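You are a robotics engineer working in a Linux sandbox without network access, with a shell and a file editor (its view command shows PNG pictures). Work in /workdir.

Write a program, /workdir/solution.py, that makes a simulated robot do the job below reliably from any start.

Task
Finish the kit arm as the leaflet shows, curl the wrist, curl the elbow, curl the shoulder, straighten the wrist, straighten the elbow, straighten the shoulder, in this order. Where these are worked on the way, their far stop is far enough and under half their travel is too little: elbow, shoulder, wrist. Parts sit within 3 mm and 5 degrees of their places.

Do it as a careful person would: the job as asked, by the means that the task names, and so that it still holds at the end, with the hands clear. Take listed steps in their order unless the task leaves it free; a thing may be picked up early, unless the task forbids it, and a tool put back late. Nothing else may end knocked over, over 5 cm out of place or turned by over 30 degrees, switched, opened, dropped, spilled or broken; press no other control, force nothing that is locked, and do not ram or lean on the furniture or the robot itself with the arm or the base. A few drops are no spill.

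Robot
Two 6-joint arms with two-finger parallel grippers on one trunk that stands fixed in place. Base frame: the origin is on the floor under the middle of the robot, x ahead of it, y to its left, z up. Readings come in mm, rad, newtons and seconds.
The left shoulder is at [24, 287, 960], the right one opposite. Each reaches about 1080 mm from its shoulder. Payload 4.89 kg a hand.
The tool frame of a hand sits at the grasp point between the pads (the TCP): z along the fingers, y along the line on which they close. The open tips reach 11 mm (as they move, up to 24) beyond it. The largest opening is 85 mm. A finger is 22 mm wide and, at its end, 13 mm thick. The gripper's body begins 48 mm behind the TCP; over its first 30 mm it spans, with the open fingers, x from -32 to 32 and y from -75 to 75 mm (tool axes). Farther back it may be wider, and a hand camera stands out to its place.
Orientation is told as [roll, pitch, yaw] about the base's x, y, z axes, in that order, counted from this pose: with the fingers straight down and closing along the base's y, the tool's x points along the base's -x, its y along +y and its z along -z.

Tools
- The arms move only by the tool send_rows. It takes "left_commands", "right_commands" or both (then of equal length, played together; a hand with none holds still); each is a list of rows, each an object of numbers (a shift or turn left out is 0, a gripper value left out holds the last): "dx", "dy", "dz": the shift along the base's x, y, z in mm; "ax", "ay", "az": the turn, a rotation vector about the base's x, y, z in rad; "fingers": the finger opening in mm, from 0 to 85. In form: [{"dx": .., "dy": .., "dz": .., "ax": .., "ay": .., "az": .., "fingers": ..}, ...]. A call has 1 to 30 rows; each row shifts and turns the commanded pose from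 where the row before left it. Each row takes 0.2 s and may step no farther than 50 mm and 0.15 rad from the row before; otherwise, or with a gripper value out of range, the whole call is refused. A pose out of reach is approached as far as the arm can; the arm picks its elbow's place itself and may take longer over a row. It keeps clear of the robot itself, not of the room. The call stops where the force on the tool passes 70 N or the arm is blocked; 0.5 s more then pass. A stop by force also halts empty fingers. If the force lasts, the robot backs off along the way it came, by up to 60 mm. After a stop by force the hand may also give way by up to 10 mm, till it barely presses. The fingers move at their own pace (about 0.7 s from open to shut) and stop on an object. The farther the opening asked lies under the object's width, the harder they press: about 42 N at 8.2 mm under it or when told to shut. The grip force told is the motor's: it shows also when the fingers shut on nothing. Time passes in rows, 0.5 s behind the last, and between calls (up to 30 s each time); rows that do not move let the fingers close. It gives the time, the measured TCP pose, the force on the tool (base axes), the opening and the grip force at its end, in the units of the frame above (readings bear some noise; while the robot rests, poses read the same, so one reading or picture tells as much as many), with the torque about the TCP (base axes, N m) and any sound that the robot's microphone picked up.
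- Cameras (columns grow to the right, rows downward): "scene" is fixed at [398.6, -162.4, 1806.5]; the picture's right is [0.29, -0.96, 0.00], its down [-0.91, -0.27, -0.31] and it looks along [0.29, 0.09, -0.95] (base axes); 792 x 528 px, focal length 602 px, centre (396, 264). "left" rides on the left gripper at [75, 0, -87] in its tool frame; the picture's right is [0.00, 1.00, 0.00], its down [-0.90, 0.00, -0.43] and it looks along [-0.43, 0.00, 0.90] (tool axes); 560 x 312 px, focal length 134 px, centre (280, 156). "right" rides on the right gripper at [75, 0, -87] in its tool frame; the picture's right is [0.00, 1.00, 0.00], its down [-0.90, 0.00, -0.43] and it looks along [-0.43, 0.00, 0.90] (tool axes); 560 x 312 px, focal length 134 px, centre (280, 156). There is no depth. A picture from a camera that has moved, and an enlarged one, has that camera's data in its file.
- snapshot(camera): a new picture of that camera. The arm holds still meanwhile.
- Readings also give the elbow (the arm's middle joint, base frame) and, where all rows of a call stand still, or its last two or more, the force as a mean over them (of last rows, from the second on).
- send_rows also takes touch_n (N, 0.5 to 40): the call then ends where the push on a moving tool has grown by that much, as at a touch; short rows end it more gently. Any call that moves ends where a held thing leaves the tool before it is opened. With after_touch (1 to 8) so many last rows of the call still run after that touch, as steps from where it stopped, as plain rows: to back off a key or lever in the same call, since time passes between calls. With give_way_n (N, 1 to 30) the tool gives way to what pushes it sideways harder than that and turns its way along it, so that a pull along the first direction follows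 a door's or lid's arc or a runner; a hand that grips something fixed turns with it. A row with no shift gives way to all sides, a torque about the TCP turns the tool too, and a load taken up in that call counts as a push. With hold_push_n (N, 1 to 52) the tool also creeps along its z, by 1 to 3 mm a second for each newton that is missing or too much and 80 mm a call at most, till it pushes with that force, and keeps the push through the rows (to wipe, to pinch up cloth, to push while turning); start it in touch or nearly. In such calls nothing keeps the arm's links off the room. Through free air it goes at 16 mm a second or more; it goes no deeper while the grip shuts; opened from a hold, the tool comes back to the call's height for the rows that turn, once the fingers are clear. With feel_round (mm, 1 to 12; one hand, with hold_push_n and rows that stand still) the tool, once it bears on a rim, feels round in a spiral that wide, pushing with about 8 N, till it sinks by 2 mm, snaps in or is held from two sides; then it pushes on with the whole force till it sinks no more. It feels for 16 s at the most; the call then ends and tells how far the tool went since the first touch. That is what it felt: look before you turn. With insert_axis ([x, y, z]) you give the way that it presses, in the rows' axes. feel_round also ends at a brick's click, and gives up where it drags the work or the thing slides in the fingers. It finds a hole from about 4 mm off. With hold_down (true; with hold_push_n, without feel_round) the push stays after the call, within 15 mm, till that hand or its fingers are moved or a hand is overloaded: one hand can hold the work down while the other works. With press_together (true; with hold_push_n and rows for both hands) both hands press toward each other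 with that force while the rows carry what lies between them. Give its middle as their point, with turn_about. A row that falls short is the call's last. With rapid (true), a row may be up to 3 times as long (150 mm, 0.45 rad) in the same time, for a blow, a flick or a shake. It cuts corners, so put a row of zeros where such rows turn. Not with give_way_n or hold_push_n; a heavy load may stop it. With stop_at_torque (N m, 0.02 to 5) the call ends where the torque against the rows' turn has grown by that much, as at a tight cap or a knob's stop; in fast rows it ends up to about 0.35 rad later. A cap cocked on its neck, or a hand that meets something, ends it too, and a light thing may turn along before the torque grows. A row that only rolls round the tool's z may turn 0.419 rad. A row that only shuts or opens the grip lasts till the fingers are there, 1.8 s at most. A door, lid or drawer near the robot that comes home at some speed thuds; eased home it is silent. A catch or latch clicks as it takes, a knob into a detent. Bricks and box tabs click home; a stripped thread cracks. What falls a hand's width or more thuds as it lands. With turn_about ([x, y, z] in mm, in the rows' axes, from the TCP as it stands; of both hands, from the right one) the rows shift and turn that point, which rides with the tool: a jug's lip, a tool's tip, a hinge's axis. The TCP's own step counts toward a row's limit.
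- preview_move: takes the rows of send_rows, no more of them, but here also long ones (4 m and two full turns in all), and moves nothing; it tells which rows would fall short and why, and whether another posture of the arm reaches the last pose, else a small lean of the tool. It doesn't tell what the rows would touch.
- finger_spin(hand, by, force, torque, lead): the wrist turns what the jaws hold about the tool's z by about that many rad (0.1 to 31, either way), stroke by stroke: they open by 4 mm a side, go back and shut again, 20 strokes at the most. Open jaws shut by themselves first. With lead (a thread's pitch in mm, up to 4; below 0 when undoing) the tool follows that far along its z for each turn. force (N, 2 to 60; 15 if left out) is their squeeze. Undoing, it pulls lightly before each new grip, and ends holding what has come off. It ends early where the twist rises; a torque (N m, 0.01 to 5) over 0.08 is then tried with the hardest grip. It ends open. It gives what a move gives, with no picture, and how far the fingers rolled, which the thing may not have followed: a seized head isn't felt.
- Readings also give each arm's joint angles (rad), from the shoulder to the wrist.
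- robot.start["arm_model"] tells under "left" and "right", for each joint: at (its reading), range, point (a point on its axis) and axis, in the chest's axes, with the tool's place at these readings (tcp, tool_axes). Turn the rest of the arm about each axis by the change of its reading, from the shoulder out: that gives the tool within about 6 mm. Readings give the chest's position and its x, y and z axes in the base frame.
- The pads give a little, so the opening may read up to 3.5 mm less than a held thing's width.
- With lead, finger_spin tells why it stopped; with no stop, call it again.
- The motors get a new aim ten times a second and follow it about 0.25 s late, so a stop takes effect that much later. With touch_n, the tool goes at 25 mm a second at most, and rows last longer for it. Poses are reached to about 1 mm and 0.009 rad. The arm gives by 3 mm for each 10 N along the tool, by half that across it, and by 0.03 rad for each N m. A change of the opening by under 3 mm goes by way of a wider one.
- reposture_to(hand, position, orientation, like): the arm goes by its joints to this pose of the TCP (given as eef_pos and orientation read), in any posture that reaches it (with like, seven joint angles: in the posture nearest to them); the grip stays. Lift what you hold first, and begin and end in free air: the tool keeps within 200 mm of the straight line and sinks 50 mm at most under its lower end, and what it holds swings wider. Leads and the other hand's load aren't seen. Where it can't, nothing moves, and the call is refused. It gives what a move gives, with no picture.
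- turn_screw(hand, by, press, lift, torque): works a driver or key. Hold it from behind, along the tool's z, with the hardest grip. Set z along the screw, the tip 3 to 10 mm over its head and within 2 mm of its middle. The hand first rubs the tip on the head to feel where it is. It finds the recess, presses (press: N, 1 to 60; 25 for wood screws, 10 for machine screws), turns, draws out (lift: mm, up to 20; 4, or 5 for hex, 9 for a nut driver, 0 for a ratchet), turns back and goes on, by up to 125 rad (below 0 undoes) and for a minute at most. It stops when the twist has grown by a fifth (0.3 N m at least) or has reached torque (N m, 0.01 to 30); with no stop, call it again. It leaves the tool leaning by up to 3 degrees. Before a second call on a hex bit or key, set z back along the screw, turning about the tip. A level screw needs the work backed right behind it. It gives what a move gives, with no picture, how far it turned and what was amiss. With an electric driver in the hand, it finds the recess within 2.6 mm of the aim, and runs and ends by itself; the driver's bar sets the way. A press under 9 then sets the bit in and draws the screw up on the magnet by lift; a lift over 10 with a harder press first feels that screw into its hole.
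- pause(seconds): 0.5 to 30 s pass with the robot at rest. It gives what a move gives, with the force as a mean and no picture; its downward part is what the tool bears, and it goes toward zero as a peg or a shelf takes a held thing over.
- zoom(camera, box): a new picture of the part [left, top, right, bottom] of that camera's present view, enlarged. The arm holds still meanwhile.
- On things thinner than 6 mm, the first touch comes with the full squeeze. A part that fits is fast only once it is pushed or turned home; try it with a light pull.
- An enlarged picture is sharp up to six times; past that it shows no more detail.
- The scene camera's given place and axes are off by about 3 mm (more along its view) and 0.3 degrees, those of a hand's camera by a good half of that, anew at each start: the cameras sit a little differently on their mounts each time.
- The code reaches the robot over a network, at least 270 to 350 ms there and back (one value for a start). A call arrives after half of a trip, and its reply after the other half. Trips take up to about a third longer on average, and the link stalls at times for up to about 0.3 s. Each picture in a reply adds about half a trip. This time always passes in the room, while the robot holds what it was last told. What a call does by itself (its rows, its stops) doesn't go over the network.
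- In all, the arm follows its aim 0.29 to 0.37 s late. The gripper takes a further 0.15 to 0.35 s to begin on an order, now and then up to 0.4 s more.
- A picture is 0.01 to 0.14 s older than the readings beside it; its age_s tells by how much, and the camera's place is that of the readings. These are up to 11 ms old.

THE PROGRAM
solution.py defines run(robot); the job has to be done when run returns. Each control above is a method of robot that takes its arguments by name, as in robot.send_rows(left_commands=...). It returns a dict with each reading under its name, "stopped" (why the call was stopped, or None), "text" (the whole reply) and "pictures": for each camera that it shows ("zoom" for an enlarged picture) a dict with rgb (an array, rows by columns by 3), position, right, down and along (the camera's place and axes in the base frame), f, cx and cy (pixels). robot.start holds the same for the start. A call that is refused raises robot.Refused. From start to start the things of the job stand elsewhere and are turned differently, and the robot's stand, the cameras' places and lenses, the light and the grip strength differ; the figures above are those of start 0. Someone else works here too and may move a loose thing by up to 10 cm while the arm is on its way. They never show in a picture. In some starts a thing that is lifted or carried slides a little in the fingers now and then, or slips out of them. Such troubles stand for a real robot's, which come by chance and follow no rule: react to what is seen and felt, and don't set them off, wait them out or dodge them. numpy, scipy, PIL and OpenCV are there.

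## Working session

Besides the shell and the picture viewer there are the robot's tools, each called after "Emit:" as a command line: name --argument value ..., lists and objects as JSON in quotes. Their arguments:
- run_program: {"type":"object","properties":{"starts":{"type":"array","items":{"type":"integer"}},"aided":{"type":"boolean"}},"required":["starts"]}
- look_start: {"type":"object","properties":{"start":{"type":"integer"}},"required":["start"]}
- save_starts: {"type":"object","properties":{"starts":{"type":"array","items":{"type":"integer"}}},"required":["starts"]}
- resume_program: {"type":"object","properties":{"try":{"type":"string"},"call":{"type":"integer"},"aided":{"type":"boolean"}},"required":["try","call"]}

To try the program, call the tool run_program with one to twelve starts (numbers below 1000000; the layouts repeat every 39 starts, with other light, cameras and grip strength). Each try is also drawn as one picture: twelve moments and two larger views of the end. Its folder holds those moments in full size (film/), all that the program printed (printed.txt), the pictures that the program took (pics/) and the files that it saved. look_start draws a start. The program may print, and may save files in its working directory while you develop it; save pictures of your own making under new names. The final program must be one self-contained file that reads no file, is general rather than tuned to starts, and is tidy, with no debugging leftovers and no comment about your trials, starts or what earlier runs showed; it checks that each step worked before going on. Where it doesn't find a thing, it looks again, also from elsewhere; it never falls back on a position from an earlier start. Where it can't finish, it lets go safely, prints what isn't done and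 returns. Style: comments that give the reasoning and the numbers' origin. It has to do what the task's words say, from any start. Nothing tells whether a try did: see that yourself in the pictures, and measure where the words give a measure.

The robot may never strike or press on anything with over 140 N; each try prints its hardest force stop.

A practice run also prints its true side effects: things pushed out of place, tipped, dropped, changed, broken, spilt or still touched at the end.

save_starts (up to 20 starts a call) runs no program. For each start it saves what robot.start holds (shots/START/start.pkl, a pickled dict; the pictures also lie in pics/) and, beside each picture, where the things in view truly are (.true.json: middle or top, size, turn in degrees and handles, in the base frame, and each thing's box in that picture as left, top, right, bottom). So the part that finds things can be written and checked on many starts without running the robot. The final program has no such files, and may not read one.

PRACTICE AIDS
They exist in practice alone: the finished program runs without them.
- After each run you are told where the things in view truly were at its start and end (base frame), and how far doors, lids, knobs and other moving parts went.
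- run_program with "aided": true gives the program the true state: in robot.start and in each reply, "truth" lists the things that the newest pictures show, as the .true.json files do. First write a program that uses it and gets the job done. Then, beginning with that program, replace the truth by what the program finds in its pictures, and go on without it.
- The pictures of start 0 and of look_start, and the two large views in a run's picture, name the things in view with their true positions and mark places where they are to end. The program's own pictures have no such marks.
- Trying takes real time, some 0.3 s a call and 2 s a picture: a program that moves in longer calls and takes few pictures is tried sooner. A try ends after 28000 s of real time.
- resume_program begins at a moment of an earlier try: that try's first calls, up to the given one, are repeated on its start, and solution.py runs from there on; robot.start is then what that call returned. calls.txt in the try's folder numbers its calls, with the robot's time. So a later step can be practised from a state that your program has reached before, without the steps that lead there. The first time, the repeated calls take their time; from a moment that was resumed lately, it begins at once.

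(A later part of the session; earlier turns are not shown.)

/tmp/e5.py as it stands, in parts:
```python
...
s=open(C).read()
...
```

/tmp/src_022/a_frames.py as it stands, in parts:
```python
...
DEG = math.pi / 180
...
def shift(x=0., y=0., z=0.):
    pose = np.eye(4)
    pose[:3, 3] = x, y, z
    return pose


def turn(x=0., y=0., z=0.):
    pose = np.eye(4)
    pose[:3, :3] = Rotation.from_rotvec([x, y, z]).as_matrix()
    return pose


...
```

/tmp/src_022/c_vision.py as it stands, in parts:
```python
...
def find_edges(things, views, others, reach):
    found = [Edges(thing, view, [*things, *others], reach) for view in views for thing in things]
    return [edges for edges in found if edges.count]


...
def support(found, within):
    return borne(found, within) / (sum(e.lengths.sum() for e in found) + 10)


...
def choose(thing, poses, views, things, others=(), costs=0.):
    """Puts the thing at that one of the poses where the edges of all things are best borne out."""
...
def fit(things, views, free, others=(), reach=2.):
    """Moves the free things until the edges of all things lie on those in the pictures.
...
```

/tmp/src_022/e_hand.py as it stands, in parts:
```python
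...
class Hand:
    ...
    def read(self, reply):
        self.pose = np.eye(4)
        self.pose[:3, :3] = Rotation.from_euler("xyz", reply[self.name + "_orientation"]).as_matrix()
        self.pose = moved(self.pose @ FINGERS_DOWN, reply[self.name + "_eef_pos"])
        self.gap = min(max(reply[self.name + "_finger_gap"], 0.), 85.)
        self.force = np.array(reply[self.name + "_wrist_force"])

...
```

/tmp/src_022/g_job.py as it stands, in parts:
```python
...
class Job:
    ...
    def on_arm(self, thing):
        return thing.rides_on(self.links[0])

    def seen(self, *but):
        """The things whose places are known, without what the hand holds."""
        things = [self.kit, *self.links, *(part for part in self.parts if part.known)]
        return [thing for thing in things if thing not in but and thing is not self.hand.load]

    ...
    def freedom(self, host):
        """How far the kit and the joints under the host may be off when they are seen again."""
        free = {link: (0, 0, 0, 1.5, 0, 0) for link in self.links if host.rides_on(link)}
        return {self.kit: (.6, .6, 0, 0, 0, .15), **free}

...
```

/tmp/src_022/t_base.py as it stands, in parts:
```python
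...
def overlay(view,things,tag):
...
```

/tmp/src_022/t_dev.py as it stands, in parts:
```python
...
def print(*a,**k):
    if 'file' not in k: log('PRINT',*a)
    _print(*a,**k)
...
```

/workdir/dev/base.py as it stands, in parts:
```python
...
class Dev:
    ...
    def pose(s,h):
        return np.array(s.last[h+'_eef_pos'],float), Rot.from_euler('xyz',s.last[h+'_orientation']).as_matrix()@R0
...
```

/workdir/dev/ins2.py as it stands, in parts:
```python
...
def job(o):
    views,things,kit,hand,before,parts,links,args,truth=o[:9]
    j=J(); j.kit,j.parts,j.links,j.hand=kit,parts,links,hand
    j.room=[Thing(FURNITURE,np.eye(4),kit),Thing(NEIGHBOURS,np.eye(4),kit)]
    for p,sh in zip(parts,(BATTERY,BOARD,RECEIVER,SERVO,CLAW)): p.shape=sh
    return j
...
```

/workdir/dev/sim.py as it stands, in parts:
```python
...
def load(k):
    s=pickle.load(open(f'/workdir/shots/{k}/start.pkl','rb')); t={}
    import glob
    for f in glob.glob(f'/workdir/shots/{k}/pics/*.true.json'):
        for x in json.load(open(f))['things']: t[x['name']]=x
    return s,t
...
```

```bash
cd /workdir; cat dev/snap.py; cat dev/ins2.py | head -40; sed -n 1,30p dev/cf1.py; cat src/t_dev.py; ls runs/*/snap_*_measure_arm.pkl | wc -l
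```

```text
import pickle,sys,glob,time,warnings
warnings.simplefilter('ignore')
sys.path.insert(0,'/workdir/dev')
from data import source
from view import mont
exec(source('a_frames','b_shapes','c_vision','c2_scan','d_arm','e_hand','f_plan','g_job'))
class Un(pickle.Unpickler):
    def persistent_load(s,k):
        return None if k in('robot','list','lens','smooth') else globals()[k]
def load(f):
    o=Un(open(f,'rb')).load()
    for v in o[0]: v.smooth=cv2.GaussianBlur(255*(v.rgb.astype(np.float32)/255)**.8,(0,0),.7)
    return o
def fmt(T): return ' '.join(f'{v:.1f}' for v in T[:3,3])+' | '+' '.join(f'{v:.2f}' for v in Rotation.from_matrix(T[:3,:3]).as_rotvec(degrees=True))
def overlay(view,things,tag='',w=840):
    im=(255*(view.rgb/255.)**.7).astype(np.uint8); k=w/im.shape[1]; im=cv2.resize(im,None,fx=k,fy=k,interpolation=cv2.INTER_CUBIC)
    for t in things:
        e=Edges(t,view,list(things),.4)
        if not e.count: continue
        for q,o,wt in zip(view.project(e.points)[0],e.offsets,e.trust):
            x,y=(q*k).astype(int); im[y:y+2,x:x+2]=(0,255,0) if abs(o)<max(1,.3*e.scale) and wt>.2 else (255,0,0) if wt>.2 else (0,0,255)
    cv2.putText(im,tag,(5,20),0,.6,(255,255,0),2)
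    return im
import json,os
def old_load(f):
    """snapshots whose views were not stored"""
    d=os.path.dirname(f); n=int(os.path.basename(f).split('_')[1])
    views,things,kit,hand=Un(open(f,'rb')).load()
    zs=[int(l.split()[0]) for l in open(d+'/calls.txt') if 'zoom' in l]; fs=sorted(glob.glob(d+'/pics/*zoom.png'))
    sel=[p for z,p in zip(zs,fs) if z<=n][-len(views):]; out=[]; p0=hand.pose
    for p in sel:
        j=json.load(open(p[:-3]+'json')); j['rgb']=cv2.imread(p)[...,::-1].copy()
        hand.pose=Camera.told_place(j)@inv(hand.camera.told); out.append(View(j,hand.camera))
    hand.pose=p0
    return out,things,kit,hand
# stage 1: cache the scan guesses of both views
exec(open('/workdir/dev/snap.py').read())
class J(Job):
    def __init__(s): pass
def job(o):
    views,things,kit,hand,before,parts,links,args,truth=o[:9]
    j=J(); j.kit,j.parts,j.links,j.hand=kit,parts,links,hand
    j.room=[Thing(FURNITURE,np.eye(4),kit),Thing(NEIGHBOURS,np.eye(4),kit)]
    for p,sh in zip(parts,(BATTERY,BOARD,RECEIVER,SERVO,CLAW)): p.shape=sh
    return j
NAMES={'battery':'green battery pack','servo board':'black servo board','receiver':'red receiver stick','claw servo':'purple claw servo','claw':'white claw'}
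def cases():
    rows=pickle.load(open('/tmp/ins_rows.pkl','rb')); out=[]; seen={}
    for r in rows:
        if r[2]!=2: continue
        o=Un(open(r[0],'rb')).load(); key=(r[0].split('/')[3],r[1],tuple((np.array(o[7][1])/15).round()))
        seen[key]=seen.get(key,0)+1
        if seen[key]<=(2 if r[3]<40 else 1): out.append(r)
    return out
if __name__=='__main__':
    k=int(sys.argv[1]); rows=cases(); print(len(rows),sum(r[3]<40 for r in rows),flush=True)
    os.makedirs('/tmp/ins',exist_ok=True)
    for r in rows[k::2]:
        o=load(r[0]); j=job(o); part,place=o[7][:2]; floor=o[7][2] if len(o[7])>2 else 0.; part.known=False
        g=[]; t=time.time()
        for vi,view in enumerate(o[0]):
            for ri,rest in enumerate(part.rests(30)):
                for n,(score,pose) in enumerate(scan([view],j.kit.pose@shift(z=floor),around(place,20),part.shape,[rest],part.colour,j.seen(part))[:3]):
                    g.append((vi,ri,n,score,pose))
        pickle.dump((r,g),open('/tmp/ins/'+r[0][14:-12].replace('/','_')+'.pkl','wb'))
    print('t',time.time()-t)
ARGS=__import__('sys').argv[1:]; __name__='x'
exec(open('/workdir/dev/ins2.py').read())
def state(o):
    j=job(o)
    for x,p,par in o[4]: x.pose,x.parent=p,par
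    return j
def measure(j,part,match,views):
    others=j.seen(part); found=find_edges([match],views,others,.4); L=sum(e.lengths.sum() for e in found)+10
    return borne(found,.3)/L, borne(found,.3,True)/L, L, max(coloured(match,part.colour,v,others) for v in views)
def err(part,T,t):
    e=carry(T,part.shape.middle)-t['centre']; tilt=math.degrees(math.acos(np.clip(T[2,2],-1,1)))
    return norm(e[:2]),e[2],tilt-t['tilt']
rows=[]
for f in sorted(glob.glob('/workdir/runs/0[12][0789]_*/snap_*_confirm.pkl'))[int(ARGS[0])::2]:
    try: o=load(f)
    except Exception as e: continue
    part=o[7][0]; t=o[8].get(NAMES[part.name])
    if not t: continue
    was,wasT=part.known,part.world(); j=state(o); part.known=True; view=o[0][-1]; T0=part.world(); t0=time.time()
    s,m=fit_loose(part.shape,T0,[view],LEVEL,j.seen(part))
    s2,m2=fit_loose(part.shape,T0,[view],(1.5,1.5,1,3,3,3),j.seen(part))
    rows.append(dict(f=f[14:-12],name=part.name,was=was,ewas=err(part,wasT,t),e0=err(part,T0,t),e1=err(part,m.world(),t),m1=measure(j,part,m,[view]),e2=err(part,m2.world(),t),m2=measure(j,part,m2,[view]),tilt=t['tilt'],size=norm(part.shape.size)))
pickle.dump(rows,open(f'/tmp/cf{ARGS[0]}.pkl','wb'))


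# ======== development wrapper (not part of the final program)
import pickle, time, sys, traceback, io
LOG=[None]; TRUTH={}; CLOCK=[0,0]; NOV=[0]; JOB=[None]; LAST={}
NAMES={'battery':'green battery pack','servo board':'black servo board','receiver':'red receiver stick','claw servo':'purple claw servo','claw':'white claw'}
def log(*a):
    if LOG[0] is None: LOG[0]=open('log.txt','w')
    print(f'[{CLOCK[1]} {CLOCK[0]:.0f}s]',*a,file=LOG[0],flush=True)
def fmt(T): return ' '.join(f'{v:.1f}' for v in T[:3,3])+' | '+' '.join(f'{v:.1f}' for v in Rotation.from_matrix(T[:3,:3]).as_rotvec(degrees=True))
def versus(p):
    t=TRUTH.get(NAMES.get(getattr(p,'name','')))
    if not t: return ''
    W=p.world(); m=carry(W,p.shape.middle); y=math.degrees(math.atan2(W[1,0],W[0,0]))
    return f"err {np.round(m-t['centre'],1)} yaw {((y-t['yaw']+90)%180-90):.1f} tilt {math.degrees(math.acos(np.clip(W[2,2],-1,1))):.0f}/{t.get('tilt')}"
def overlay(view,things,tag):
    im=(255*(view.rgb/255.)**.7).astype(np.uint8); k=840/im.shape[1]; im=cv2.resize(im,None,fx=k,fy=k,interpolation=cv2.INTER_CUBIC)
    for t in things:
        e=Edges(t,view,list(things),.4)
        if not e.count: continue
        for q,o,w in zip(view.project(e.points)[0],e.offsets,e.trust):
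            x,y=(q*k).astype(int); im[y:y+2,x:x+2]=(0,255,0) if abs(o)<max(1,.3*e.scale) and w>.2 else (255,0,0) if w>.2 else (0,0,255)
    cv2.putText(im,f'{NOV[0]} {tag}',(5,20),0,.6,(255,255,0),2)
    cv2.imwrite(f'ov_{NOV[0]:03d}.jpg',im[...,::-1]); NOV[0]+=1
class Spy:
    def __init__(s,r): s.r=r; s.start=r.start; s.Refused=r.Refused
    def __getattr__(s,n):
        def call(**k):
            r=getattr(s.r,n)(**k); CLOCK[1]+=1; CLOCK[0]=r.get('t',CLOCK[0])
            for t in r.get('truth',[]): TRUTH[t['name']]=t
            if n=='send_rows':
                h='left' if 'left_commands' in k else 'right'; rows=k[h+'_commands']
                extra=[l for l in r['text'].split('\n') if not l.startswith(('t:','left_','right_','chest','left joints','right joints','truth'))]
                log('    .',h[0],len(rows),{a:b for a,b in k.items() if 'commands' not in a} or '',rows[0].get('fingers',''),r[h+'_eef_pos'],'F',r[h+'_wrist_force'],'T',r[h+'_ft_torque'],'gap',r[h+'_finger_gap'],r[h+'_grip_force'],r['stopped'] or '',' '.join(extra)[:200])
            return r
        return call
SHAPES={k:v for k,v in list(globals().items()) if isinstance(v,Shape)}
class Pk(pickle.Pickler):
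    def persistent_id(s,o):
        if isinstance(o,Shape):
            for k,v in SHAPES.items():
                if v is o: return k
        if isinstance(o,type) and globals().get(o.__name__) is o and o.__module__==Thing.__module__: return o.__name__
        if isinstance(o,(Spy,Robot)): return 'robot'
        if isinstance(o,list) and len(o)>500: return 'list'
        if isinstance(o,dict) and 'cx' in o: return 'lens'
        if isinstance(o,np.ndarray) and o.dtype==np.float32 and o.ndim==3: return 'smooth'
def snap(tag,*objs):
    try:
        with open(f'snap_{CLOCK[1]:03d}_{tag}.pkl','wb') as f: Pk(f).dump(objs)
    except Exception as e: log('snap failed',repr(e)[:100])
_look=Camera.look
def look(s,*a):
    v=_look(s,*a); LAST['views']=LAST.get('views',[])+[v]; return v
Camera.look=look
_fit=fit
def fit(things,views,free,others=(),reach=2.):
    r=_fit(things,views,free,others,reach); LAST['share']=r; LAST['things']=things; return r
_ev=evidence
def evidence(*a):
    LAST['ev']=_ev(*a); return LAST['ev']
_col=coloured
def coloured(*a):
    r=_col(*a); LAST['col']=r[0]; return r
_search=Job.search
def search(s,part,views,area,rests,*a,**k):
    t=time.time(); r=_search(s,part,views,area,rests,*a,**k)
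    if k.get('keep')!=2: log('  search',part.name,f'{time.time()-t:.1f}s',[(round(float(m),2),*carry(s.kit.pose@p,part.shape.middle).round().astype(int).tolist(),round(float(p[2,2]),1)) for m,p in r[:4]],'true',TRUTH.get(NAMES[part.name],{}).get('centre'))
    return r
Job.search=search
def wrap(name,after,draw=False):
    f=getattr(Job,name)
    def g(s,*a,**k):
        LAST['views']=[]; t=time.process_time(); mine=LAST['views']; r=err=None; n0=NOV[0]; before=[(x,x.pose,x.parent) for x in [s.kit,s.hand.camera,*s.links,*s.parts]]
        try:
            r=f(s,*a,**k); return r
        except Exception as e:
            err=e; raise
        finally:
            try:
                if draw and LAST['views']:
                    things=s.seen()+[p for p in [s.hand.load,*a] if isinstance(p,Part) and p not in s.seen()]
                    things=list(dict.fromkeys(things+[t for t in LAST.get('things',[]) if not t.screened]))
                    for v in LAST['views'][-6:]: overlay(v,things,name+' '+' '.join(getattr(x,'name','') for x in a if hasattr(x,'name')))
                    snap(name,LAST['views'],things,s.kit,s.hand,before,s.parts,s.links,a,dict(TRUTH),getattr(s,'backdrop',None) if name in('locate','changed_areas') else None)
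                    LAST['views']=[]
                log(name,*[x.name for x in a if hasattr(x,'name')],'->',f'FAIL {err!r}' if err else '',after(s,r,*a) if not(err and not draw) else '',f'share {LAST.get("share",0):.2f} ov{n0}-{NOV[0]-1}' if draw else '',f'cpu {time.process_time()-t:.0f}')
            except Exception: log(traceback.format_exc())
    setattr(Job,name,g)
def kit_text(s,*a):
    t=TRUTH.get('shoulder'); return f"kit {fmt(s.kit.pose)} true {t and t['pivot']} cam {np.round(s.hand.camera.pose[:3,3],1)}"
def plan_text(s,r,part):
    g=r[0]; tl=[round(math.degrees(math.acos(np.clip(-(T@g.pose)[2,2],-1,1)))) for T in (part.world(),r[1])]
    hold=(inv(g.pose)@shift(z=part.grip_height))[:3,3]
    return f"{g.hand.name} w{g.width:.0f}/{g.opening:.0f} t{tl} h{tip_reach(g.width)-hold[2]:.1f}/{hold[0]:.0f}{' REGRIP' if r[2] is None else ''}"
def angles(s,*a): return 'angles '+' '.join(f"{l.angle/DEG:.1f}/{TRUTH.get(l.name,{}).get('now')}" for l in s.links)
wrap('find_kit',kit_text,True); wrap('survey',kit_text,True)
wrap('take_stock',lambda s,r:'; '.join(f'{p.name} {p.known} {versus(p)}' for p in s.parts),True)
wrap('changed_areas',lambda s,r:str([carry(s.kit.pose,[*np.mean(a,1),0])[:2].round().tolist() for _,a in r]),True)
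def ins_text(s,r,p,*a):
    q=copy.copy(p); q.pose,q.parent=r[1],s.kit
    return f'w {r[0]/norm(p.shape.size):.1f} {versus(q)}'
wrap('inspect',ins_text,True); wrap('locate',lambda s,r,p:versus(p),True)
wrap('confirm',lambda s,r,p:f'{r} {versus(p)}',True); wrap('plan',plan_text)
wrap('push_home',lambda s,r,p:f'catches {s.robot.catches}'); wrap('check_parts',lambda s,r:str(r))
wrap('pick_up',lambda s,r,p,g:LAST.update(held=p.pose) or f'gap {s.hand.gap}')
wrap('measure_load',lambda s,r,*a:f"moved {fmt(inv(LAST['held'])@s.hand.load.pose)} {versus(s.hand.load)} {angles(s)} kit {fmt(s.kit.pose)}",True)
wrap('lower_in',lambda s,r,p,seat:f'{r} at {fmt(inv(seat)@p.world())} catches {s.robot.catches}')
wrap('check_seat',lambda s,r,p,c:f'{r} at {fmt(inv(min(p.seats,key=lambda q:norm(q-p.pose)))@p.pose)} {versus(p)} ev {LAST.get("ev",0):.2f}',True)
wrap('measure_arm',angles,True); wrap('swing',angles); wrap('free_hand',lambda *a:''); wrap('set_down',lambda *a:'')
_pb=plan_bend
def plan_bend(hands,link,goal,things):
    r=_pb(hands,link,goal,things)
    if r: log(f"  bend plan {link.name} {r[0].hand.name} w{r[0].width:.0f} to {r[1]/DEG:.0f} z={np.round(r[0].pose[:3,2],2)}")
    return r
_print=print
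def print(*a,**k):
    if 'file' not in k: log('PRINT',*a)
    _print(*a,**k)
import random
DROPS=[0.]; RND=random.Random()
_send=Hand.send
def send(s,poses,fingers=None,**o):
    names=[f.name for f in traceback.extract_stack()]
    if s.load and fingers is None and 'travel' in names and 'free_hand' not in names and len(poses)>3 and getattr(s.load,'drops',0)<1 and RND.random()<DROPS[0]:
        s.load.drops=getattr(s.load,'drops',0)+1
        k=RND.randrange(1,min(len(poses),26)); log('TEST DROP',s.load.name,k,len(poses),poses[k][:3,3].round())
        st=[s.aim,*poses[:k+3]]
        rows=[dict(zip(("dx","dy","dz","ax","ay","az"),map(float,np.concatenate(step_between(a,b))))) for a,b in zip(st,st[1:])]
        rows[k]['fingers']=float(min(85,s.gap+8))
        s.read(s.robot.call('send_rows',**{s.name+'_commands':rows})); s.aim=st[-1]
        _send(s,[s.aim]*3,0); return 'test drop'
    return _send(s,poses,fingers,**o)
Hand.send=send
_run=run
def run(robot):
    for t in robot.start.get('truth',[]): TRUTH[t['name']]=t
    t=time.time(); RND.seed(repr(robot.start['left_wrist_force'])+repr(robot.start['left_eef_pos'])+str(globals().get('SEED')))
    try: _run(Spy(robot))
    except Exception: log(traceback.format_exc()); raise
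    finally: log(f'real {time.time()-t:.0f} cpu {time.process_time():.0f}')
472
```

```bash
cd /workdir; cat src/b_shapes.py; cat src/a_frames.py
```

```text
# ---------------------------------------------------------------- shapes

def rect(x, y, length, width, z):
    return [(x + a * length / 2, y + b * width / 2, z) for a, b in ((-1, -1), (1, -1), (1, 1), (-1, 1))]


def block(x, y, length, width, low, high):
    return rect(x, y, length, width, low) + rect(x, y, length, width, high)


def circle(radius, corners):
    return [(radius * math.cos(a), radius * math.sin(a)) for a in np.arange(corners) * 2 * math.pi / corners]


def drum(x, y, radius, low, high, corners=20):
    return [(x + a, y + b, z) for a, b in circle(radius, corners) for z in (low, high)]


def walls(x, y, length, width, thick, low, high):
    return [solid for s in (-1, 1) for solid in (
        block(x + s * (length - thick) / 2, y, thick, width, low, high),
        block(x, y + s * (width - thick) / 2, length, thick, low, high))]


def cheeks(inner, outer, *ends):
    """The two side plates of a link; each end is a disc (height, radius) about the x axis."""
    return [[(s * x, a, z + b) for z, radius in ends for a, b in circle(radius, 20) for x in (inner, outer)]
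            for s in (-1, 1)]


def pillow(length, width, height, radius):
    """A block with all its edges rounded."""
    ball = np.array([v for v in itertools.product((0, .42, 1), repeat=3) if max(v) == 1])
    core = np.array([length, width, height]) / 2 - radius
    corner = core + radius * ball / norm(ball, axis=1)[:, None]
    return np.vstack([corner * signs for signs in itertools.product((-1, 1), repeat=3)]) + [0, 0, height / 2]


def outward(mark):
    """The way that a flat mark faces; its corners are listed anticlockwise."""
    out = np.cross(mark[1] - mark[0], mark[2] - mark[1])
    return out / norm(out)


class Shape:
    """Convex solids and flat marks on them, with points sampled along all their edges."""

    def __init__(self, solids, marks=(), spacing=1.):
        self.solids = [np.array(solid, float) for solid in solids]
        self.marks = [np.array(mark, float) for mark in marks]
        self.planes = []
        edges = []
        for corners in self.solids:
            hull = ConvexHull(corners)
            self.planes.append(np.unique(hull.equations.round(5), axis=0))
            for face, k in itertools.product(range(len(hull.simplices)), range(3)):
                other = hull.neighbors[face, k]
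                sides = hull.equations[[face, other], :3]
                if face < other and sides[0] @ sides[1] < .9999:
                    edges.append((*corners[np.delete(hull.simplices[face], k)], sides))
        for corners in self.marks:
            edges += [(a, b, np.array([outward(corners)] * 2)) for a, b in zip(corners, np.roll(corners, -1, 0))]
        samples = []
        for a, b, sides in edges:
            length = norm(b - a)
            count = max(1, round(length / spacing))
            samples += [(a + (b - a) * (k + .5) / count, (b - a) / length, sides, length / count / spacing)
                        for k in range(count)]
        self.points, self.tangents, self.sides, self.weights = map(np.array, zip(*samples))
        # An edge that bends by under 35 degrees belongs to a round face and shows only as an outline.
        bend = (self.sides[:, 0] * self.sides[:, 1]).sum(1)
        self.sharp = (bend < math.cos(35 * DEG)) | (bend > .99995)
        # The box around the shape reaches down to the origin: pins too thin to draw stand there.
        corners = np.vstack(self.solids)
        self.low, self.high = corners.min(0).clip(None, [np.inf, np.inf, 0]), corners.max(0)
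        self.middle, self.size = (self.low + self.high) / 2, self.high - self.low
        self.bounds = np.array([(solid.min(0), solid.max(0)) for solid in self.solids])
        self.box = np.array(list(itertools.product(*np.linspace(self.low, self.high, 4).T)))

    def hides(self, eye, points):
        """Which of the points lie behind a solid, seen from the eye (all in the shape's frame)."""
        hidden = np.zeros(len(points), bool)
        for planes in self.planes:
            out = points @ planes[:, :3].T + planes[:, 3] + .15       # a point on a face is outside
            rate = (eye - points) @ planes[:, :3].T + 1e-9
            cross = -out / rate
            hidden |= np.where(rate < 0, cross, 0).max(1) < np.where(rate > 0, cross, 1).min(1).clip(None, 1)
        return hidden

    def distance(self, points, radii):
        """How far each ball is from the shape (below 0: in it); beyond 25 mm, from the box around it."""
        def from_box(low, high, points):
            out = np.maximum(np.maximum(low - points, points - high), 0)
            return np.sqrt(np.einsum("...i,...i", out, out))

        gaps = from_box(self.low, self.high, points) - radii
        close = gaps < 25
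        if close.any():
            points, radii = points[close], radii[close]
            each = from_box(self.bounds[:, None, 0], self.bounds[:, None, 1], points) - radii
            for k in np.flatnonzero(each.min(1) < 25):
                beyond = (self.planes[k][:, :3] @ points.T + self.planes[k][:, 3:]).max(0)
                each[k] = np.where(beyond < 0, beyond - radii, np.maximum(each[k], beyond - radii))
            gaps[close] = each.min(0)
        return gaps

    def edges_seen(self, eye):
        """Which samples show as an edge from the eye (in the shape's frame)."""
        sight = eye - self.points
        facing = (self.sides * sight[:, None]).sum(2) / norm(sight, axis=1)[:, None]
        seen = np.where(self.sharp, facing.max(1) > .1, facing.prod(1) < 0)
        seen[seen] = ~self.hides(eye, self.points[seen])
        return seen


class Thing:
    """A shape at a pose, told in the frame of its parent: another thing, a hand, or the base (None)."""

    def __init__(self, shape, pose, parent=None, screened=True):
        self.shape, self.pose, self.parent = shape, pose, parent
        self.known = True
        self.screened = screened                     # whether the fingers may hide it
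        self.doubt = 0.                              # mm of room that the fingers leave it beyond the usual

    def world(self, view=None):
        return self.pose if self.parent is None else self.parent.world(view) @ self.pose

    def attach(self, parent):
        self.pose, self.parent = inv(parent.world()) @ self.world(), parent

    def corners(self):
        return carry(self.world(), self.shape.box)

    def root(self):
        return self.parent.root() if self.parent else self

    def rides_on(self, other):
        return self is other or isinstance(self.parent, Thing) and self.parent.rides_on(other)


# The kit's sizes were measured in close pictures taken from many sides.
# Kit frame: origin on the table under the arm, x along the joints' axes and away from the
# table's front edge, y toward the end of the plate that carries the tray.
PLATE = Shape(
    [block(0, 45, 159.7, 229.8, 0, 6.5), block(-35, 105, 53.6, 71.7, 6.5, 9.6)]      # plate, white board
    + [block(-35 + s * 18, 105, 4.5, 43.5, 9.6, 18.1) for s in (-1, 1)]               # its two sockets
    + walls(40, 105, 44.1, 75.1, 3, 6.5, 15.1)                                        # battery tray
    + [drum(0, 0, 50, 6.5, 10.2, 48), drum(0, 0, 42.9, 10.2, 55.4, 48), block(0, 0, 33, 19, 55.4, 95)],
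    [rect(-35, 139, 24, 4, 9.7)], spacing=1.5)                                        # yellow mark
# Each link has its origin on its own pivot and stands upright along z.
UPPER_ARM = Shape(cheeks(18.5, 22, (0, 17), (59, 12))
                  + [block(0, 0, 37, 25, 27, 56), block(0, 0, 23.4, 17.3, 56, 94)], spacing=1.5)
FOREARM = Shape(cheeks(13, 16, (0, 11), (44, 9))
                + [block(0, 0, 26, 16, 20, 53), block(0, 0, 14, 11.5, 53, 76.5)], spacing=1.5)
CUP = Shape(cheeks(8.4, 11, (0, 6.9), (8, 6.9)) + [block(0, 0, 22.3, 29.7, 12.6, 17.5)]
            + walls(0, 0, 19.1, 29.8, 3, 17.5, 26.9), spacing=.7)
# Each loose part has its origin under its middle, x along its length and z up as it is mounted.
BATTERY = Shape([pillow(68, 37, 19, 5.3)], [rect(s * 20, 0, 6.1, 27.15, 19.2) for s in (-1, 1)])
BOARD = Shape([block(0, 0, 59.7, 45.8, 8.5, 10.1)]
              + [solid for s in (-1, 1) for solid in (
                  block(6, s * 6.35, 31.8, 4.6, 10.1, 18.7),                          # sockets
                  drum(-20.1, s * 11, 3.9, 10.1, 18),                                 # capacitors
                  block(0, s * 18, 40.6, 2.5, 6, 8.5))],                              # pin strips
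              [rect(-27.9, 0, 3.4, 24.1, 10.6)])                                      # yellow strip
RECEIVER = Shape([block(0, 0, 36, 16, 8.5, 10.1), block(0, 0, 17.7, 9.9, 10.1, 15.1)]
                 + [solid for s in (-1, 1) for solid in (
                     block(s * 14.1, 0, 4, 6, 10.1, 11.1),                            # chips
                     block(0, s * 6.35, 30.5, 2.5, 6, 8.5))],                         # pin strips
                 [rect(0, 0, 17.7, 9.9, 15.1)], spacing=.7)                           # bright lid
SERVO = Shape([pillow(23, 12.25, 26, 1), drum(0, 0, 2.5, 26, 32)],
              [[(s * x, -s * 6.2, z) for x, z, _ in rect(0, 17.6, 16.2, 9.2, 0)] for s in (-1, 1)], spacing=.7)
CLAW = Shape([block(0, 0, 30.2, 19.1, 0, 13.9), block(0, 0, 34.3, 19.2, 13.9, 23)]
             + [solid for s in (-1, 1) for solid in (
                 rect(s * 11.6, 0, 8.9, 11.8, 23) + rect(s * 9.1, 0, 4.2, 8.2, 52),
                 block(s * 6.9, 0, 1, 7, 40.3, 51.6))], spacing=.7)

# What the hands keep off, in the kit frame and with some 10 mm to spare: the table, the wall behind
# it, the leaflet that leans back in front of that wall, and the tall work at the next place.
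FURNITURE = Shape([block(55, 450, 570, 1520, -700, 0), block(520, 0, 400, 3000, -700, 1500),
                   rect(215, 0, 220, 520, 0) + rect(255, 0, 140, 520, 275), block(55, 800, 570, 760, 0, 330)],
                  spacing=500)
NEIGHBOURS = Shape([block(55, 345, 570, 150, 0, 42)], spacing=500)                    # its small parts
# The robot's trunk and the feet of its arms, in the base frame and with 30 mm to spare.
TRUNK = Shape([block(-50, 0, 500, 1100, 0, 880)] + [drum(60, y, 100, 880, 1040, 12) for y in (-420, 420)], spacing=500)
"""Finishes the kit arm and works its three joints from stop to stop.

Things are found by sliding their outlines over the pictures, and measured by fitting their edges.
Grips and paths are chosen by trying many against a model of the robot and of what stands around it.
"""
import contextlib
import copy
import functools
import itertools
import math
import re
from collections import Counter, namedtuple

import cv2
import numpy as np
from scipy.spatial import ConvexHull
from scipy.spatial.transform import Rotation

DEG = math.pi / 180
inv = np.linalg.inv
norm = np.linalg.norm


class Trouble(Exception):
    """A step did not work; the text tells what was seen or felt."""


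# ---------------------------------------------------------------- frames
# A pose is a 4 x 4 matrix. Lengths are in mm, angles in rad.

def shift(x=0., y=0., z=0.):
    pose = np.eye(4)
    pose[:3, 3] = x, y, z
    return pose


def turn(x=0., y=0., z=0.):
    pose = np.eye(4)
    pose[:3, :3] = Rotation.from_rotvec([x, y, z]).as_matrix()
    return pose


def carry(pose, points):
    return np.asarray(points, float) @ pose[:3, :3].T + pose[:3, 3]


def moved(pose, by):
    """The pose shifted along the base's axes."""
    return shift(*by) @ pose


def step_between(a, b):
    """Shift and rotation vector, in the base's axes, that take pose a to pose b."""
    return b[:3, 3] - a[:3, 3], Rotation.from_matrix(b[:3, :3] @ a[:3, :3].T).as_rotvec()


def near(a, b, distance, angle):
    way, spin = step_between(a, b)
    return norm(way) < distance and norm(spin) < angle


def nearest(poses, other):
    """That one of the poses which is turned least from the other."""
    return min(poses, key=lambda pose: norm(step_between(pose, other)[1]))


def line(a, b, stride, swing=.13, fewest=1):
    """Poses from a (left out) to b, at most stride mm and swing rad apart."""
    way, spin = step_between(a, b)
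    count = max(fewest, math.ceil(norm(way) / stride), math.ceil(norm(spin) / swing))
    share = np.arange(1, count + 1)[:, None] / count
    poses = np.tile(np.eye(4), (count, 1, 1))
    poses[:, :3, :3] = Rotation.from_rotvec(share * spin).as_matrix() @ a[:3, :3]
    poses[:, :3, 3] = a[:3, 3] + share * way
    return list(poses)


FINGERS_DOWN = turn(y=math.pi)     # the tool's axes at orientation [0, 0, 0]
```

```bash
cd /workdir; cat > dev/ma1.py <<'EOF'
ARGS=__import__('sys').argv[1:]; __name__='x'
exec(open('/workdir/dev/ins2.py').read())
def state(o):
    j=job(o)
    for x,p,par in o[4]: x.pose,x.parent=p,par
    return j
rows=[]
for f in sorted(glob.glob('/workdir/runs/0[12]*/snap_*_measure_arm.pkl'))[int(ARGS[0])::2]:
    try: o=load(f)
    except Exception as e: print('skip',f,e); continue
    if len(o)<9 or 'wrist' not in o[8]: continue
    links=o[6]; got=[l.angle/DEG for l in links]; true=[o[8][l.name].get('now') for l in links]
    j=job(o); kp=j.kit.pose; cp=j.hand.camera.pose; j=state(o); exp=[l.angle/DEG for l in links]
    riders=[t for t in j.seen() if j.on_arm(t)]
    rows.append((f,got,true,exp,len(riders),len(o[0])))
pickle.dump(rows,open(f'/tmp/ma{ARGS[0]}.pkl','wb'))
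EOF
export OMP_NUM_THREADS=1 OPENBLAS_NUM_THREADS=1; (python dev/ma1.py 0 & python dev/ma1.py 1; wait) 2>&1 | tail -5
python - <<'EOF'
import pickle,numpy as np
rows=sum((pickle.load(open(f'/tmp/ma{k}.pkl','rb')) for k in (0,1)),[])
print(len(rows))
e=np.array([np.subtract(r[1],r[2]) for r in rows]); x=np.array([np.subtract(r[3],r[2]) for r in rows])
print(np.percentile(abs(e),[50,90,99,100],axis=0).round(1)); print(np.percentile(abs(x),[50,90,99,100],axis=0).round(1))
for r,a,b in zip(rows,e,x):
    if abs(a).max()>1.5 or abs(b).max()>4: print(r[0][14:-16],np.round(r[1],1),r[2],np.round(r[3],1),r[4],r[5])
EOF
```

```text
skip /workdir/runs/016_start2/snap_213_measure_arm.pkl 'View' object has no attribute 'rgb'
skip /workdir/runs/016_start2/snap_235_measure_arm.pkl 'View' object has no attribute 'rgb'
skip /workdir/runs/016_start2/snap_173_measure_arm.pkl 'View' object has no attribute 'rgb'
skip /workdir/runs/016_start2/snap_199_measure_arm.pkl 'View' object has no attribute 'rgb'
skip /workdir/runs/016_start2/snap_224_measure_arm.pkl 'View' object has no attribute 'rgb'
465
[[ 0.1  0.2  0.3]
 [ 0.3  0.7  0.9]
 [ 0.5  1.2  4.9]
 [ 0.6  3.1 51.8]]
[[ 0.2  0.3  0.2]
 [ 1.2  2.5  0.8]
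 [ 3.2  7.9  3.3]
 [ 6.  13.5 51.3]]
017_start4/snap_232 [-0.   1.9 36.9] [0.0, 0.1, 48.4] [ 0.3 -0.2 50. ] 5 2
017_start4/snap_258 [ 2.1 71.4 50.6] [1.9, 72.3, 50.0] [-0.  80.  49.1] 5 2
017_start4/snap_334 [22.6 -0.2  3.8] [22.5, 0.0, 1.3] [25.1  0.   2. ] 5 2
018_start15/snap_216 [26.  10.6  1. ] [26.2, 10.5, 0.7] [29.8  0.   0.5] 5 2
018_start7/snap_196 [27.8  6.3  1.1] [27.9, 6.3, 0.8] [29.9  0.   0.6] 5 2
019_start41/snap_478 [0.4 0.4 5.8] [0.4, 0.1, 0.9] [0.3 0.3 0.6] 5 2
019_start45/snap_593 [27.6  4.5  0.4] [27.8, 4.1, 0.7] [29.7  0.   0. ] 5 2
019_start48/snap_833 [29.8  5.1  0.4] [30.0, 4.8, 0.8] [29.7  0.   0. ] 5 2
019_start50/snap_425 [29.8 76.5  5.1] [29.9, 76.5, 4.8] [29.5 79.5  0. ] 5 2
019_start50/snap_447 [23.6 13.6  0.7] [23.8, 13.5, 0.7] [29.8  0.   0.5] 5 2
020_start44/snap_221 [-0.2  0.5  5.4] [-0.0, -0.0, -0.0] [-0.   0.7  0. ] 5 2
022_start163/snap_145 [0.1 0.4 0.7] [0.2, 0.1, 0.9] [-0.1  1.7 52.2] 5 2
022_start163/snap_236 [-0.1  0.1  4.7] [0.0, 0.1, 1.0] [0.  0.  4.5] 5 2
022_start163/snap_254 [-0.1  0.1  4.9] [-0.0, -0.0, -0.0] [-0.  -0.2  0. ] 5 2
022_start163/snap_274 [-0.  -0.   3.8] [-0.0, -0.0, -0.0] [-0.1  0.5  0. ] 5 2
022_start167/snap_372 [27.4  5.2  0.8] [27.7, 4.9, 0.7] [29.8  0.   1.2] 5 2
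022_start172/snap_308 [0.1 0.8 5.7] [0.1, 0.4, 0.3] [ 0.3 -0.1  0.1] 5 2
017_start1/snap_203 [ 0.6 75.2 50.4] [0.9, 75.7, 50.0] [-0.4 80.  48.6] 5 2
017_start1/snap_252 [29.4  7.4  1. ] [29.9, 7.4, 0.7] [29.5  0.   0.3] 5 2
017_start4/snap_271 [ 3.1 76.9 47.5] [3.2, 80.0, 50.0] [ 2.1 80.  50.6] 5 2
017_start4/snap_320 [25.1  5.4  2. ] [25.1, 5.6, 1.2] [29.5  0.   0.5] 5 2
018_start10/snap_313 [26.5  5.7  0.8] [26.8, 5.5, 0.7] [28.7  0.   0.1] 5 2
018_start4/snap_258 [27.2  9.1  0.5] [27.3, 8.9, 0.7] [29.9  0.   0.2] 5 2
019_start41/snap_397 [-0.1 -0.2  4.1] [-0.0, -0.0, -0.0] [0.2 0.1 0. ] 5 2
019_start41/snap_492 [-0.  -0.3  1.9] [0.0, 0.0, 0.0] [0.4 0.4 0. ] 5 2
019_start47/snap_288 [28.7 78.3 11.4] [28.9, 78.7, 10.7] [29.9 79.4  0. ] 5 2
019_start47/snap_311 [23.2  8.7  0.5] [23.3, 8.4, 0.7] [27.8  0.   0.5] 5 2
020_start44/snap_211 [-0.   0.7  4.9] [0.0, 0.2, 0.8] [-0.1  0.6  0.4] 5 2
020_start86/snap_386 [ 1.3 75.4 49.9] [1.6, 75.5, 50.0] [-0.2 80.  49.3] 5 2
020_start86/snap_426 [27.6  5.1  2.2] [27.7, 5.1, 2.2] [29.3  0.   2.3] 5 2
020_start95/snap_276 [-0.   0.2 13.4] [0.0, 0.0, 14.0] [-0.7  0.3  1.4] 4 2
020_start95/snap_513 [0.1 0.1 3.8] [0.0, 0.1, 1.1] [0.  0.5 0.9] 5 2
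021_start121/snap_351 [-0.   0.1  4.1] [0.0, 0.1, 0.8] [ 0.1 -0.   0.8] 5 2
021_start123/snap_281 [27.4  5.4  0.6] [27.7, 5.1, 0.7] [29.7  0.  -0. ] 5 2
022_start159/snap_232 [26.4  8.6  0.6] [26.6, 8.3, 0.7] [29.8  0.   0.1] 5 2
022_start163/snap_139 [-0.1  1.7 52.2] [0.2, 0.1, 0.4] [ 0.9 -0.3 -0.5] 5 2
022_start163/snap_158 [-0.3  3.1 48.5] [0.0, 2.4, 50.0] [ 0.1  0.2 50. ] 5 2
022_start163/snap_229 [0.  0.  4.5] [0.0, 0.1, 1.0] [0.  0.4 0.5] 5 2
022_start163/snap_245 [-0.  -0.2  4.1] [-0.0, -0.0, -0.0] [-0.1  0.1  0. ] 5 2
022_start163/snap_263 [-0.1  0.5  4.9] [-0.0, -0.0, -0.0] [-0.1  0.1  0. ] 5 2
022_start163/snap_284 [ 0.  -0.   3.6] [-0.0, -0.0, -0.0] [-0. -0.  0.] 5 2
022_start168/snap_359 [28.1  5.3  0.5] [28.4, 5.1, 0.7] [29.9  0.  -0.2] 5 2
```

```bash
cd /workdir; cat > dev/ma2.py <<'EOF'
ARGS=__import__('sys').argv[1:]; __name__='x'
exec(open('/workdir/dev/ins2.py').read())
ims=[]
for a in ARGS:
    o=load(f'/workdir/runs/{a}_measure_arm.pkl'); j=job(o)
    ims.append(overlay(o[0][-1],j.seen(),a,w=760))
    for l in j.links: l.angle=o[8][l.name]['now']*DEG
    riders=[t for t in j.seen() if j.on_arm(t)]
    fit(riders+[j.kit],o[0],j.freedom(j.links[-1]))
    ims.append(overlay(o[0][-1],j.seen(),' '.join(f'{l.angle/DEG:.1f}' for l in j.links),w=760))
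cv2.imwrite('/tmp/v.png',np.vstack([np.hstack(ims[k:k+2]) for k in range(0,len(ims),2)])[...,::-1])
EOF
python dev/ma2.py 022_start163/snap_245 022_start172/snap_308 022_start163/snap_139
```

```text
(no output)
```

View /tmp/v.png

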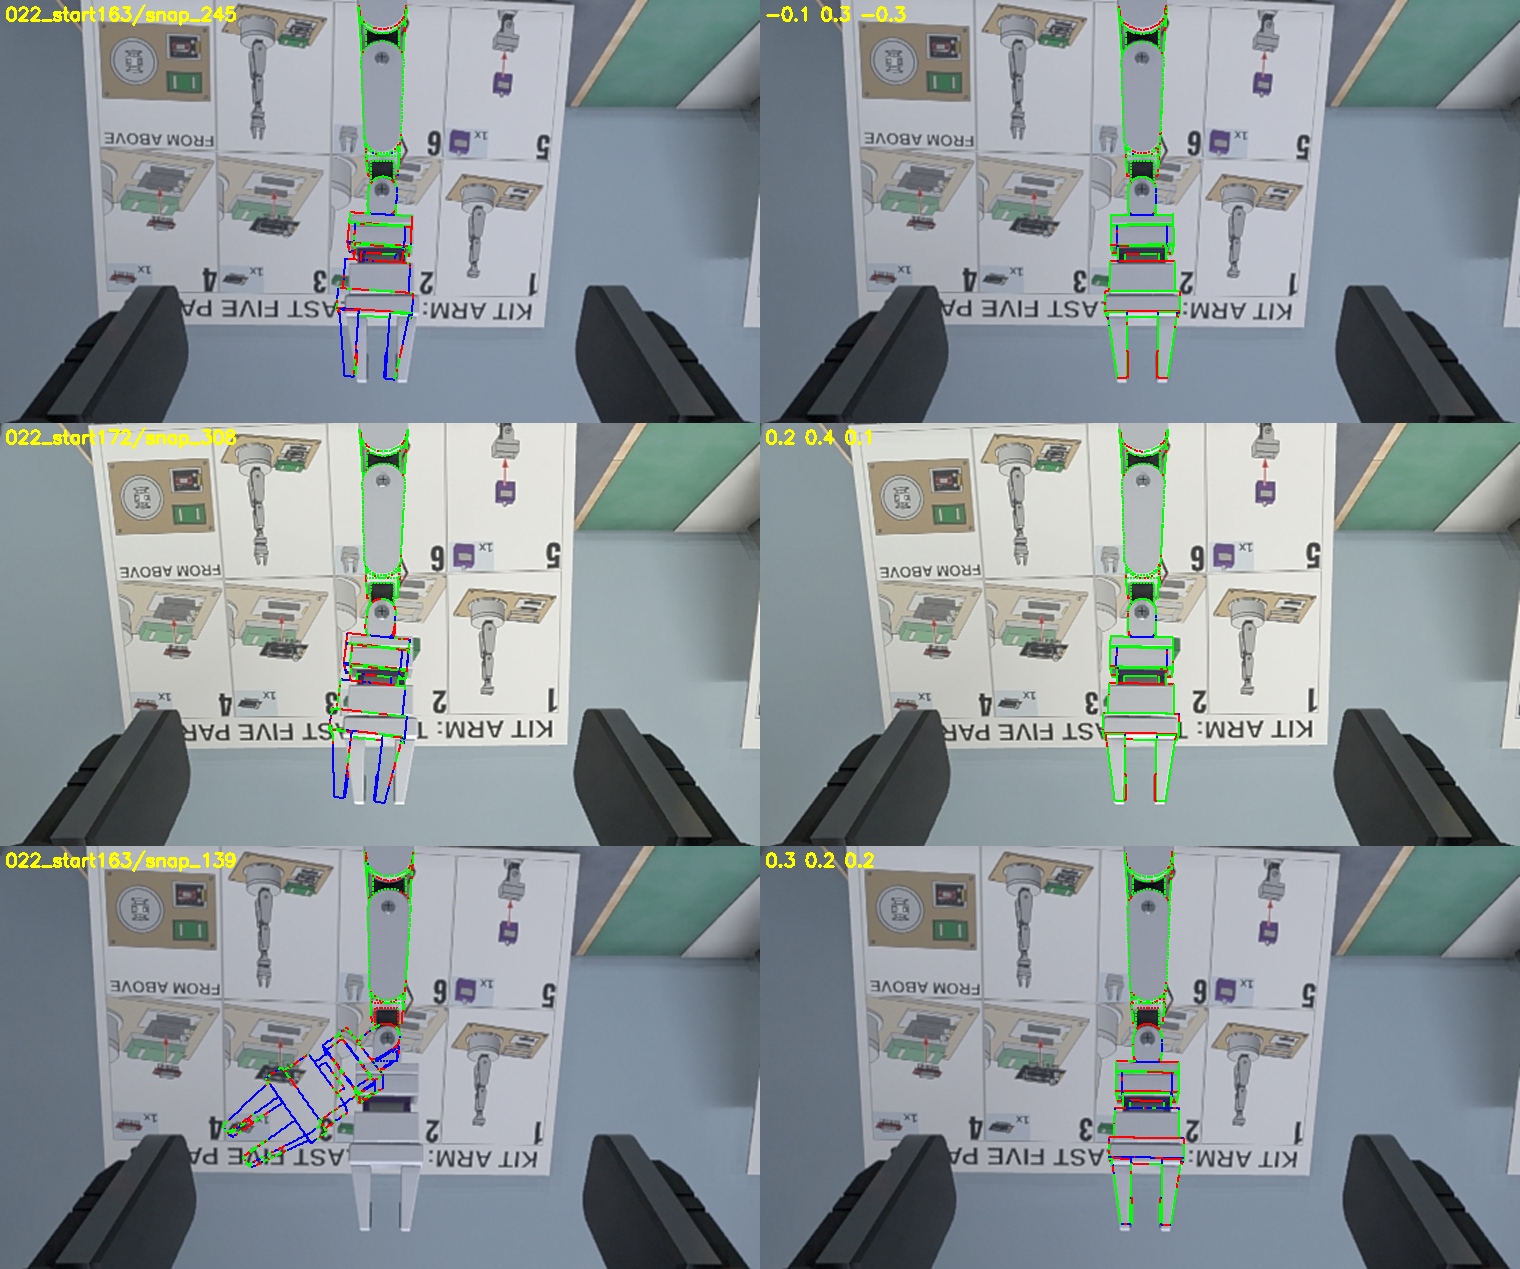

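```bash
cd /workdir; cat > dev/ma3.py <<'EOF'
ARGS=__import__('sys').argv[1:]; __name__='x'
exec(open('/workdir/dev/ins2.py').read())
def state(o):
    j=job(o)
    for x,p,par in o[4]: x.pose,x.parent=p,par
    return j
def sup(things,views,others): return support(find_edges(things,views,others,.4),.3)
def finish(j,riders,views):
    fit(riders+[j.kit],views,j.freedom(j.links[-1]))
    return [l.angle/DEG for l in j.links],[sup(t,views,riders+[j.kit]) for t in (riders[:1],riders[1:2],riders[2:],riders)]
def expected(j,riders,views): return finish(j,riders,views)
def greedy(j,riders,views):
    for k,link in enumerate(j.links):
        poses=[shift(*link.pose[:3,3])@turn(x=a) for a in np.arange(-4*DEG,link.travel+5*DEG,2*DEG)]
        own=[link] if k<2 else riders[2:]
        choose(link,poses,views,own,[j.kit,*riders[:k]])
        fit([*riders[:k],*own,j.kit],views,j.freedom(link))
    return finish(j,riders,views)
rows=[]; t0=time.time()
for f in sorted(glob.glob('/workdir/runs/0[12]*/snap_*_measure_arm.pkl'))[int(ARGS[0])::2]:
    try: o=load(f)
    except Exception as e: continue
    if len(o)<9 or 'wrist' not in o[8]: continue
    links=o[6]; true=[o[8][l.name].get('now') for l in links]; r={}
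    j=job(o); kp=j.kit.pose; hp=j.hand.kit_pose
    for name,fn in (('exp',expected),('greedy',greedy)):
        j=state(o); j.kit.pose=hp
        riders=[t for t in j.seen() if j.on_arm(t)]
        r[name]=fn(j,riders,o[0])
    rows.append((f,true,r))
print(time.time()-t0)
pickle.dump(rows,open(f'/tmp/ma{ARGS[0]}.pkl','wb'))
EOF
export OMP_NUM_THREADS=1 OPENBLAS_NUM_THREADS=1; (python dev/ma3.py 0 & python dev/ma3.py 1; wait) 2>&1 | tail -5
cat > dev/ma4.py <<'EOF'
import pickle,numpy as np
rows=sum((pickle.load(open(f'/tmp/ma{k}.pkl','rb')) for k in (0,1)),[])
print(len(rows))
for n in rows[0][2]:
    e=np.array([np.subtract(r[2][n][0],r[1]) for r in rows]); s=np.array([r[2][n][1] for r in rows]); ok=abs(e).max(1)<1.6
    print(n,'err pct',np.percentile(abs(e),[50,90,99,100],axis=0).round(1).tolist(),'bad',(~ok).sum())
    print(' support ok',np.percentile(s[ok],[0,1,10,50],axis=0).round(2).tolist())
    if (~ok).any(): print(' support bad',np.percentile(s[~ok],[50,90,100],axis=0).round(2).tolist())
for r in rows:
    g=r[2]['greedy']; x=r[2]['exp']
    if abs(np.subtract(g[0],r[1])).max()>1.6: print(r[0][14:-16],r[1],np.round(g[0],1),np.round(g[1],2),'|',np.round(x[0],1),np.round(x[1],2))
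best=[max(r[2].values(),key=lambda v:v[1][3]) for r in rows]
e=np.array([np.subtract(b[0],r[1]) for b,r in zip(best,rows)]); print('best',np.percentile(abs(e),[50,90,99,100],axis=0).round(1).tolist())
EOF
python dev/ma4.py
```

```text
Traceback (most recent call last):
  File "/workdir/dev/ma3.py", line 25, in <module>
    j=job(o); kp=j.kit.pose; hp=j.hand.kit_pose
                                ^^^^^^^^^^^^^^^
AttributeError: 'Hand' object has no attribute 'kit_pose'
465Traceback (most recent call last):
  File "/workdir/dev/ma4.py", line 5, in <module>
    e=np.array([np.subtract(r[2][n][0],r[1]) for r in rows]); s=np.array([r[2][n][1] for r in rows]); ok=abs(e).max(1)<1.6
                            ~~~~^^^
TypeError: list indices must be integers or slices, not float
```

```bash
cd /workdir; sed -i 's/hp=j.hand.kit_pose/hp=getattr(j.hand,"kit_pose",None)/; s/j=state(o); j.kit.pose=hp/j=state(o); j.kit.pose=j.kit.pose if hp is None else hp/' dev/ma3.py
export OMP_NUM_THREADS=1 OPENBLAS_NUM_THREADS=1; (python dev/ma3.py 0 & python dev/ma3.py 1; wait) 2>&1 | tail -5; python dev/ma4.py
```

```text
Still running in the background as job /tmp/bash_jobs.1000/c547d17c095d (pid 7455).
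```

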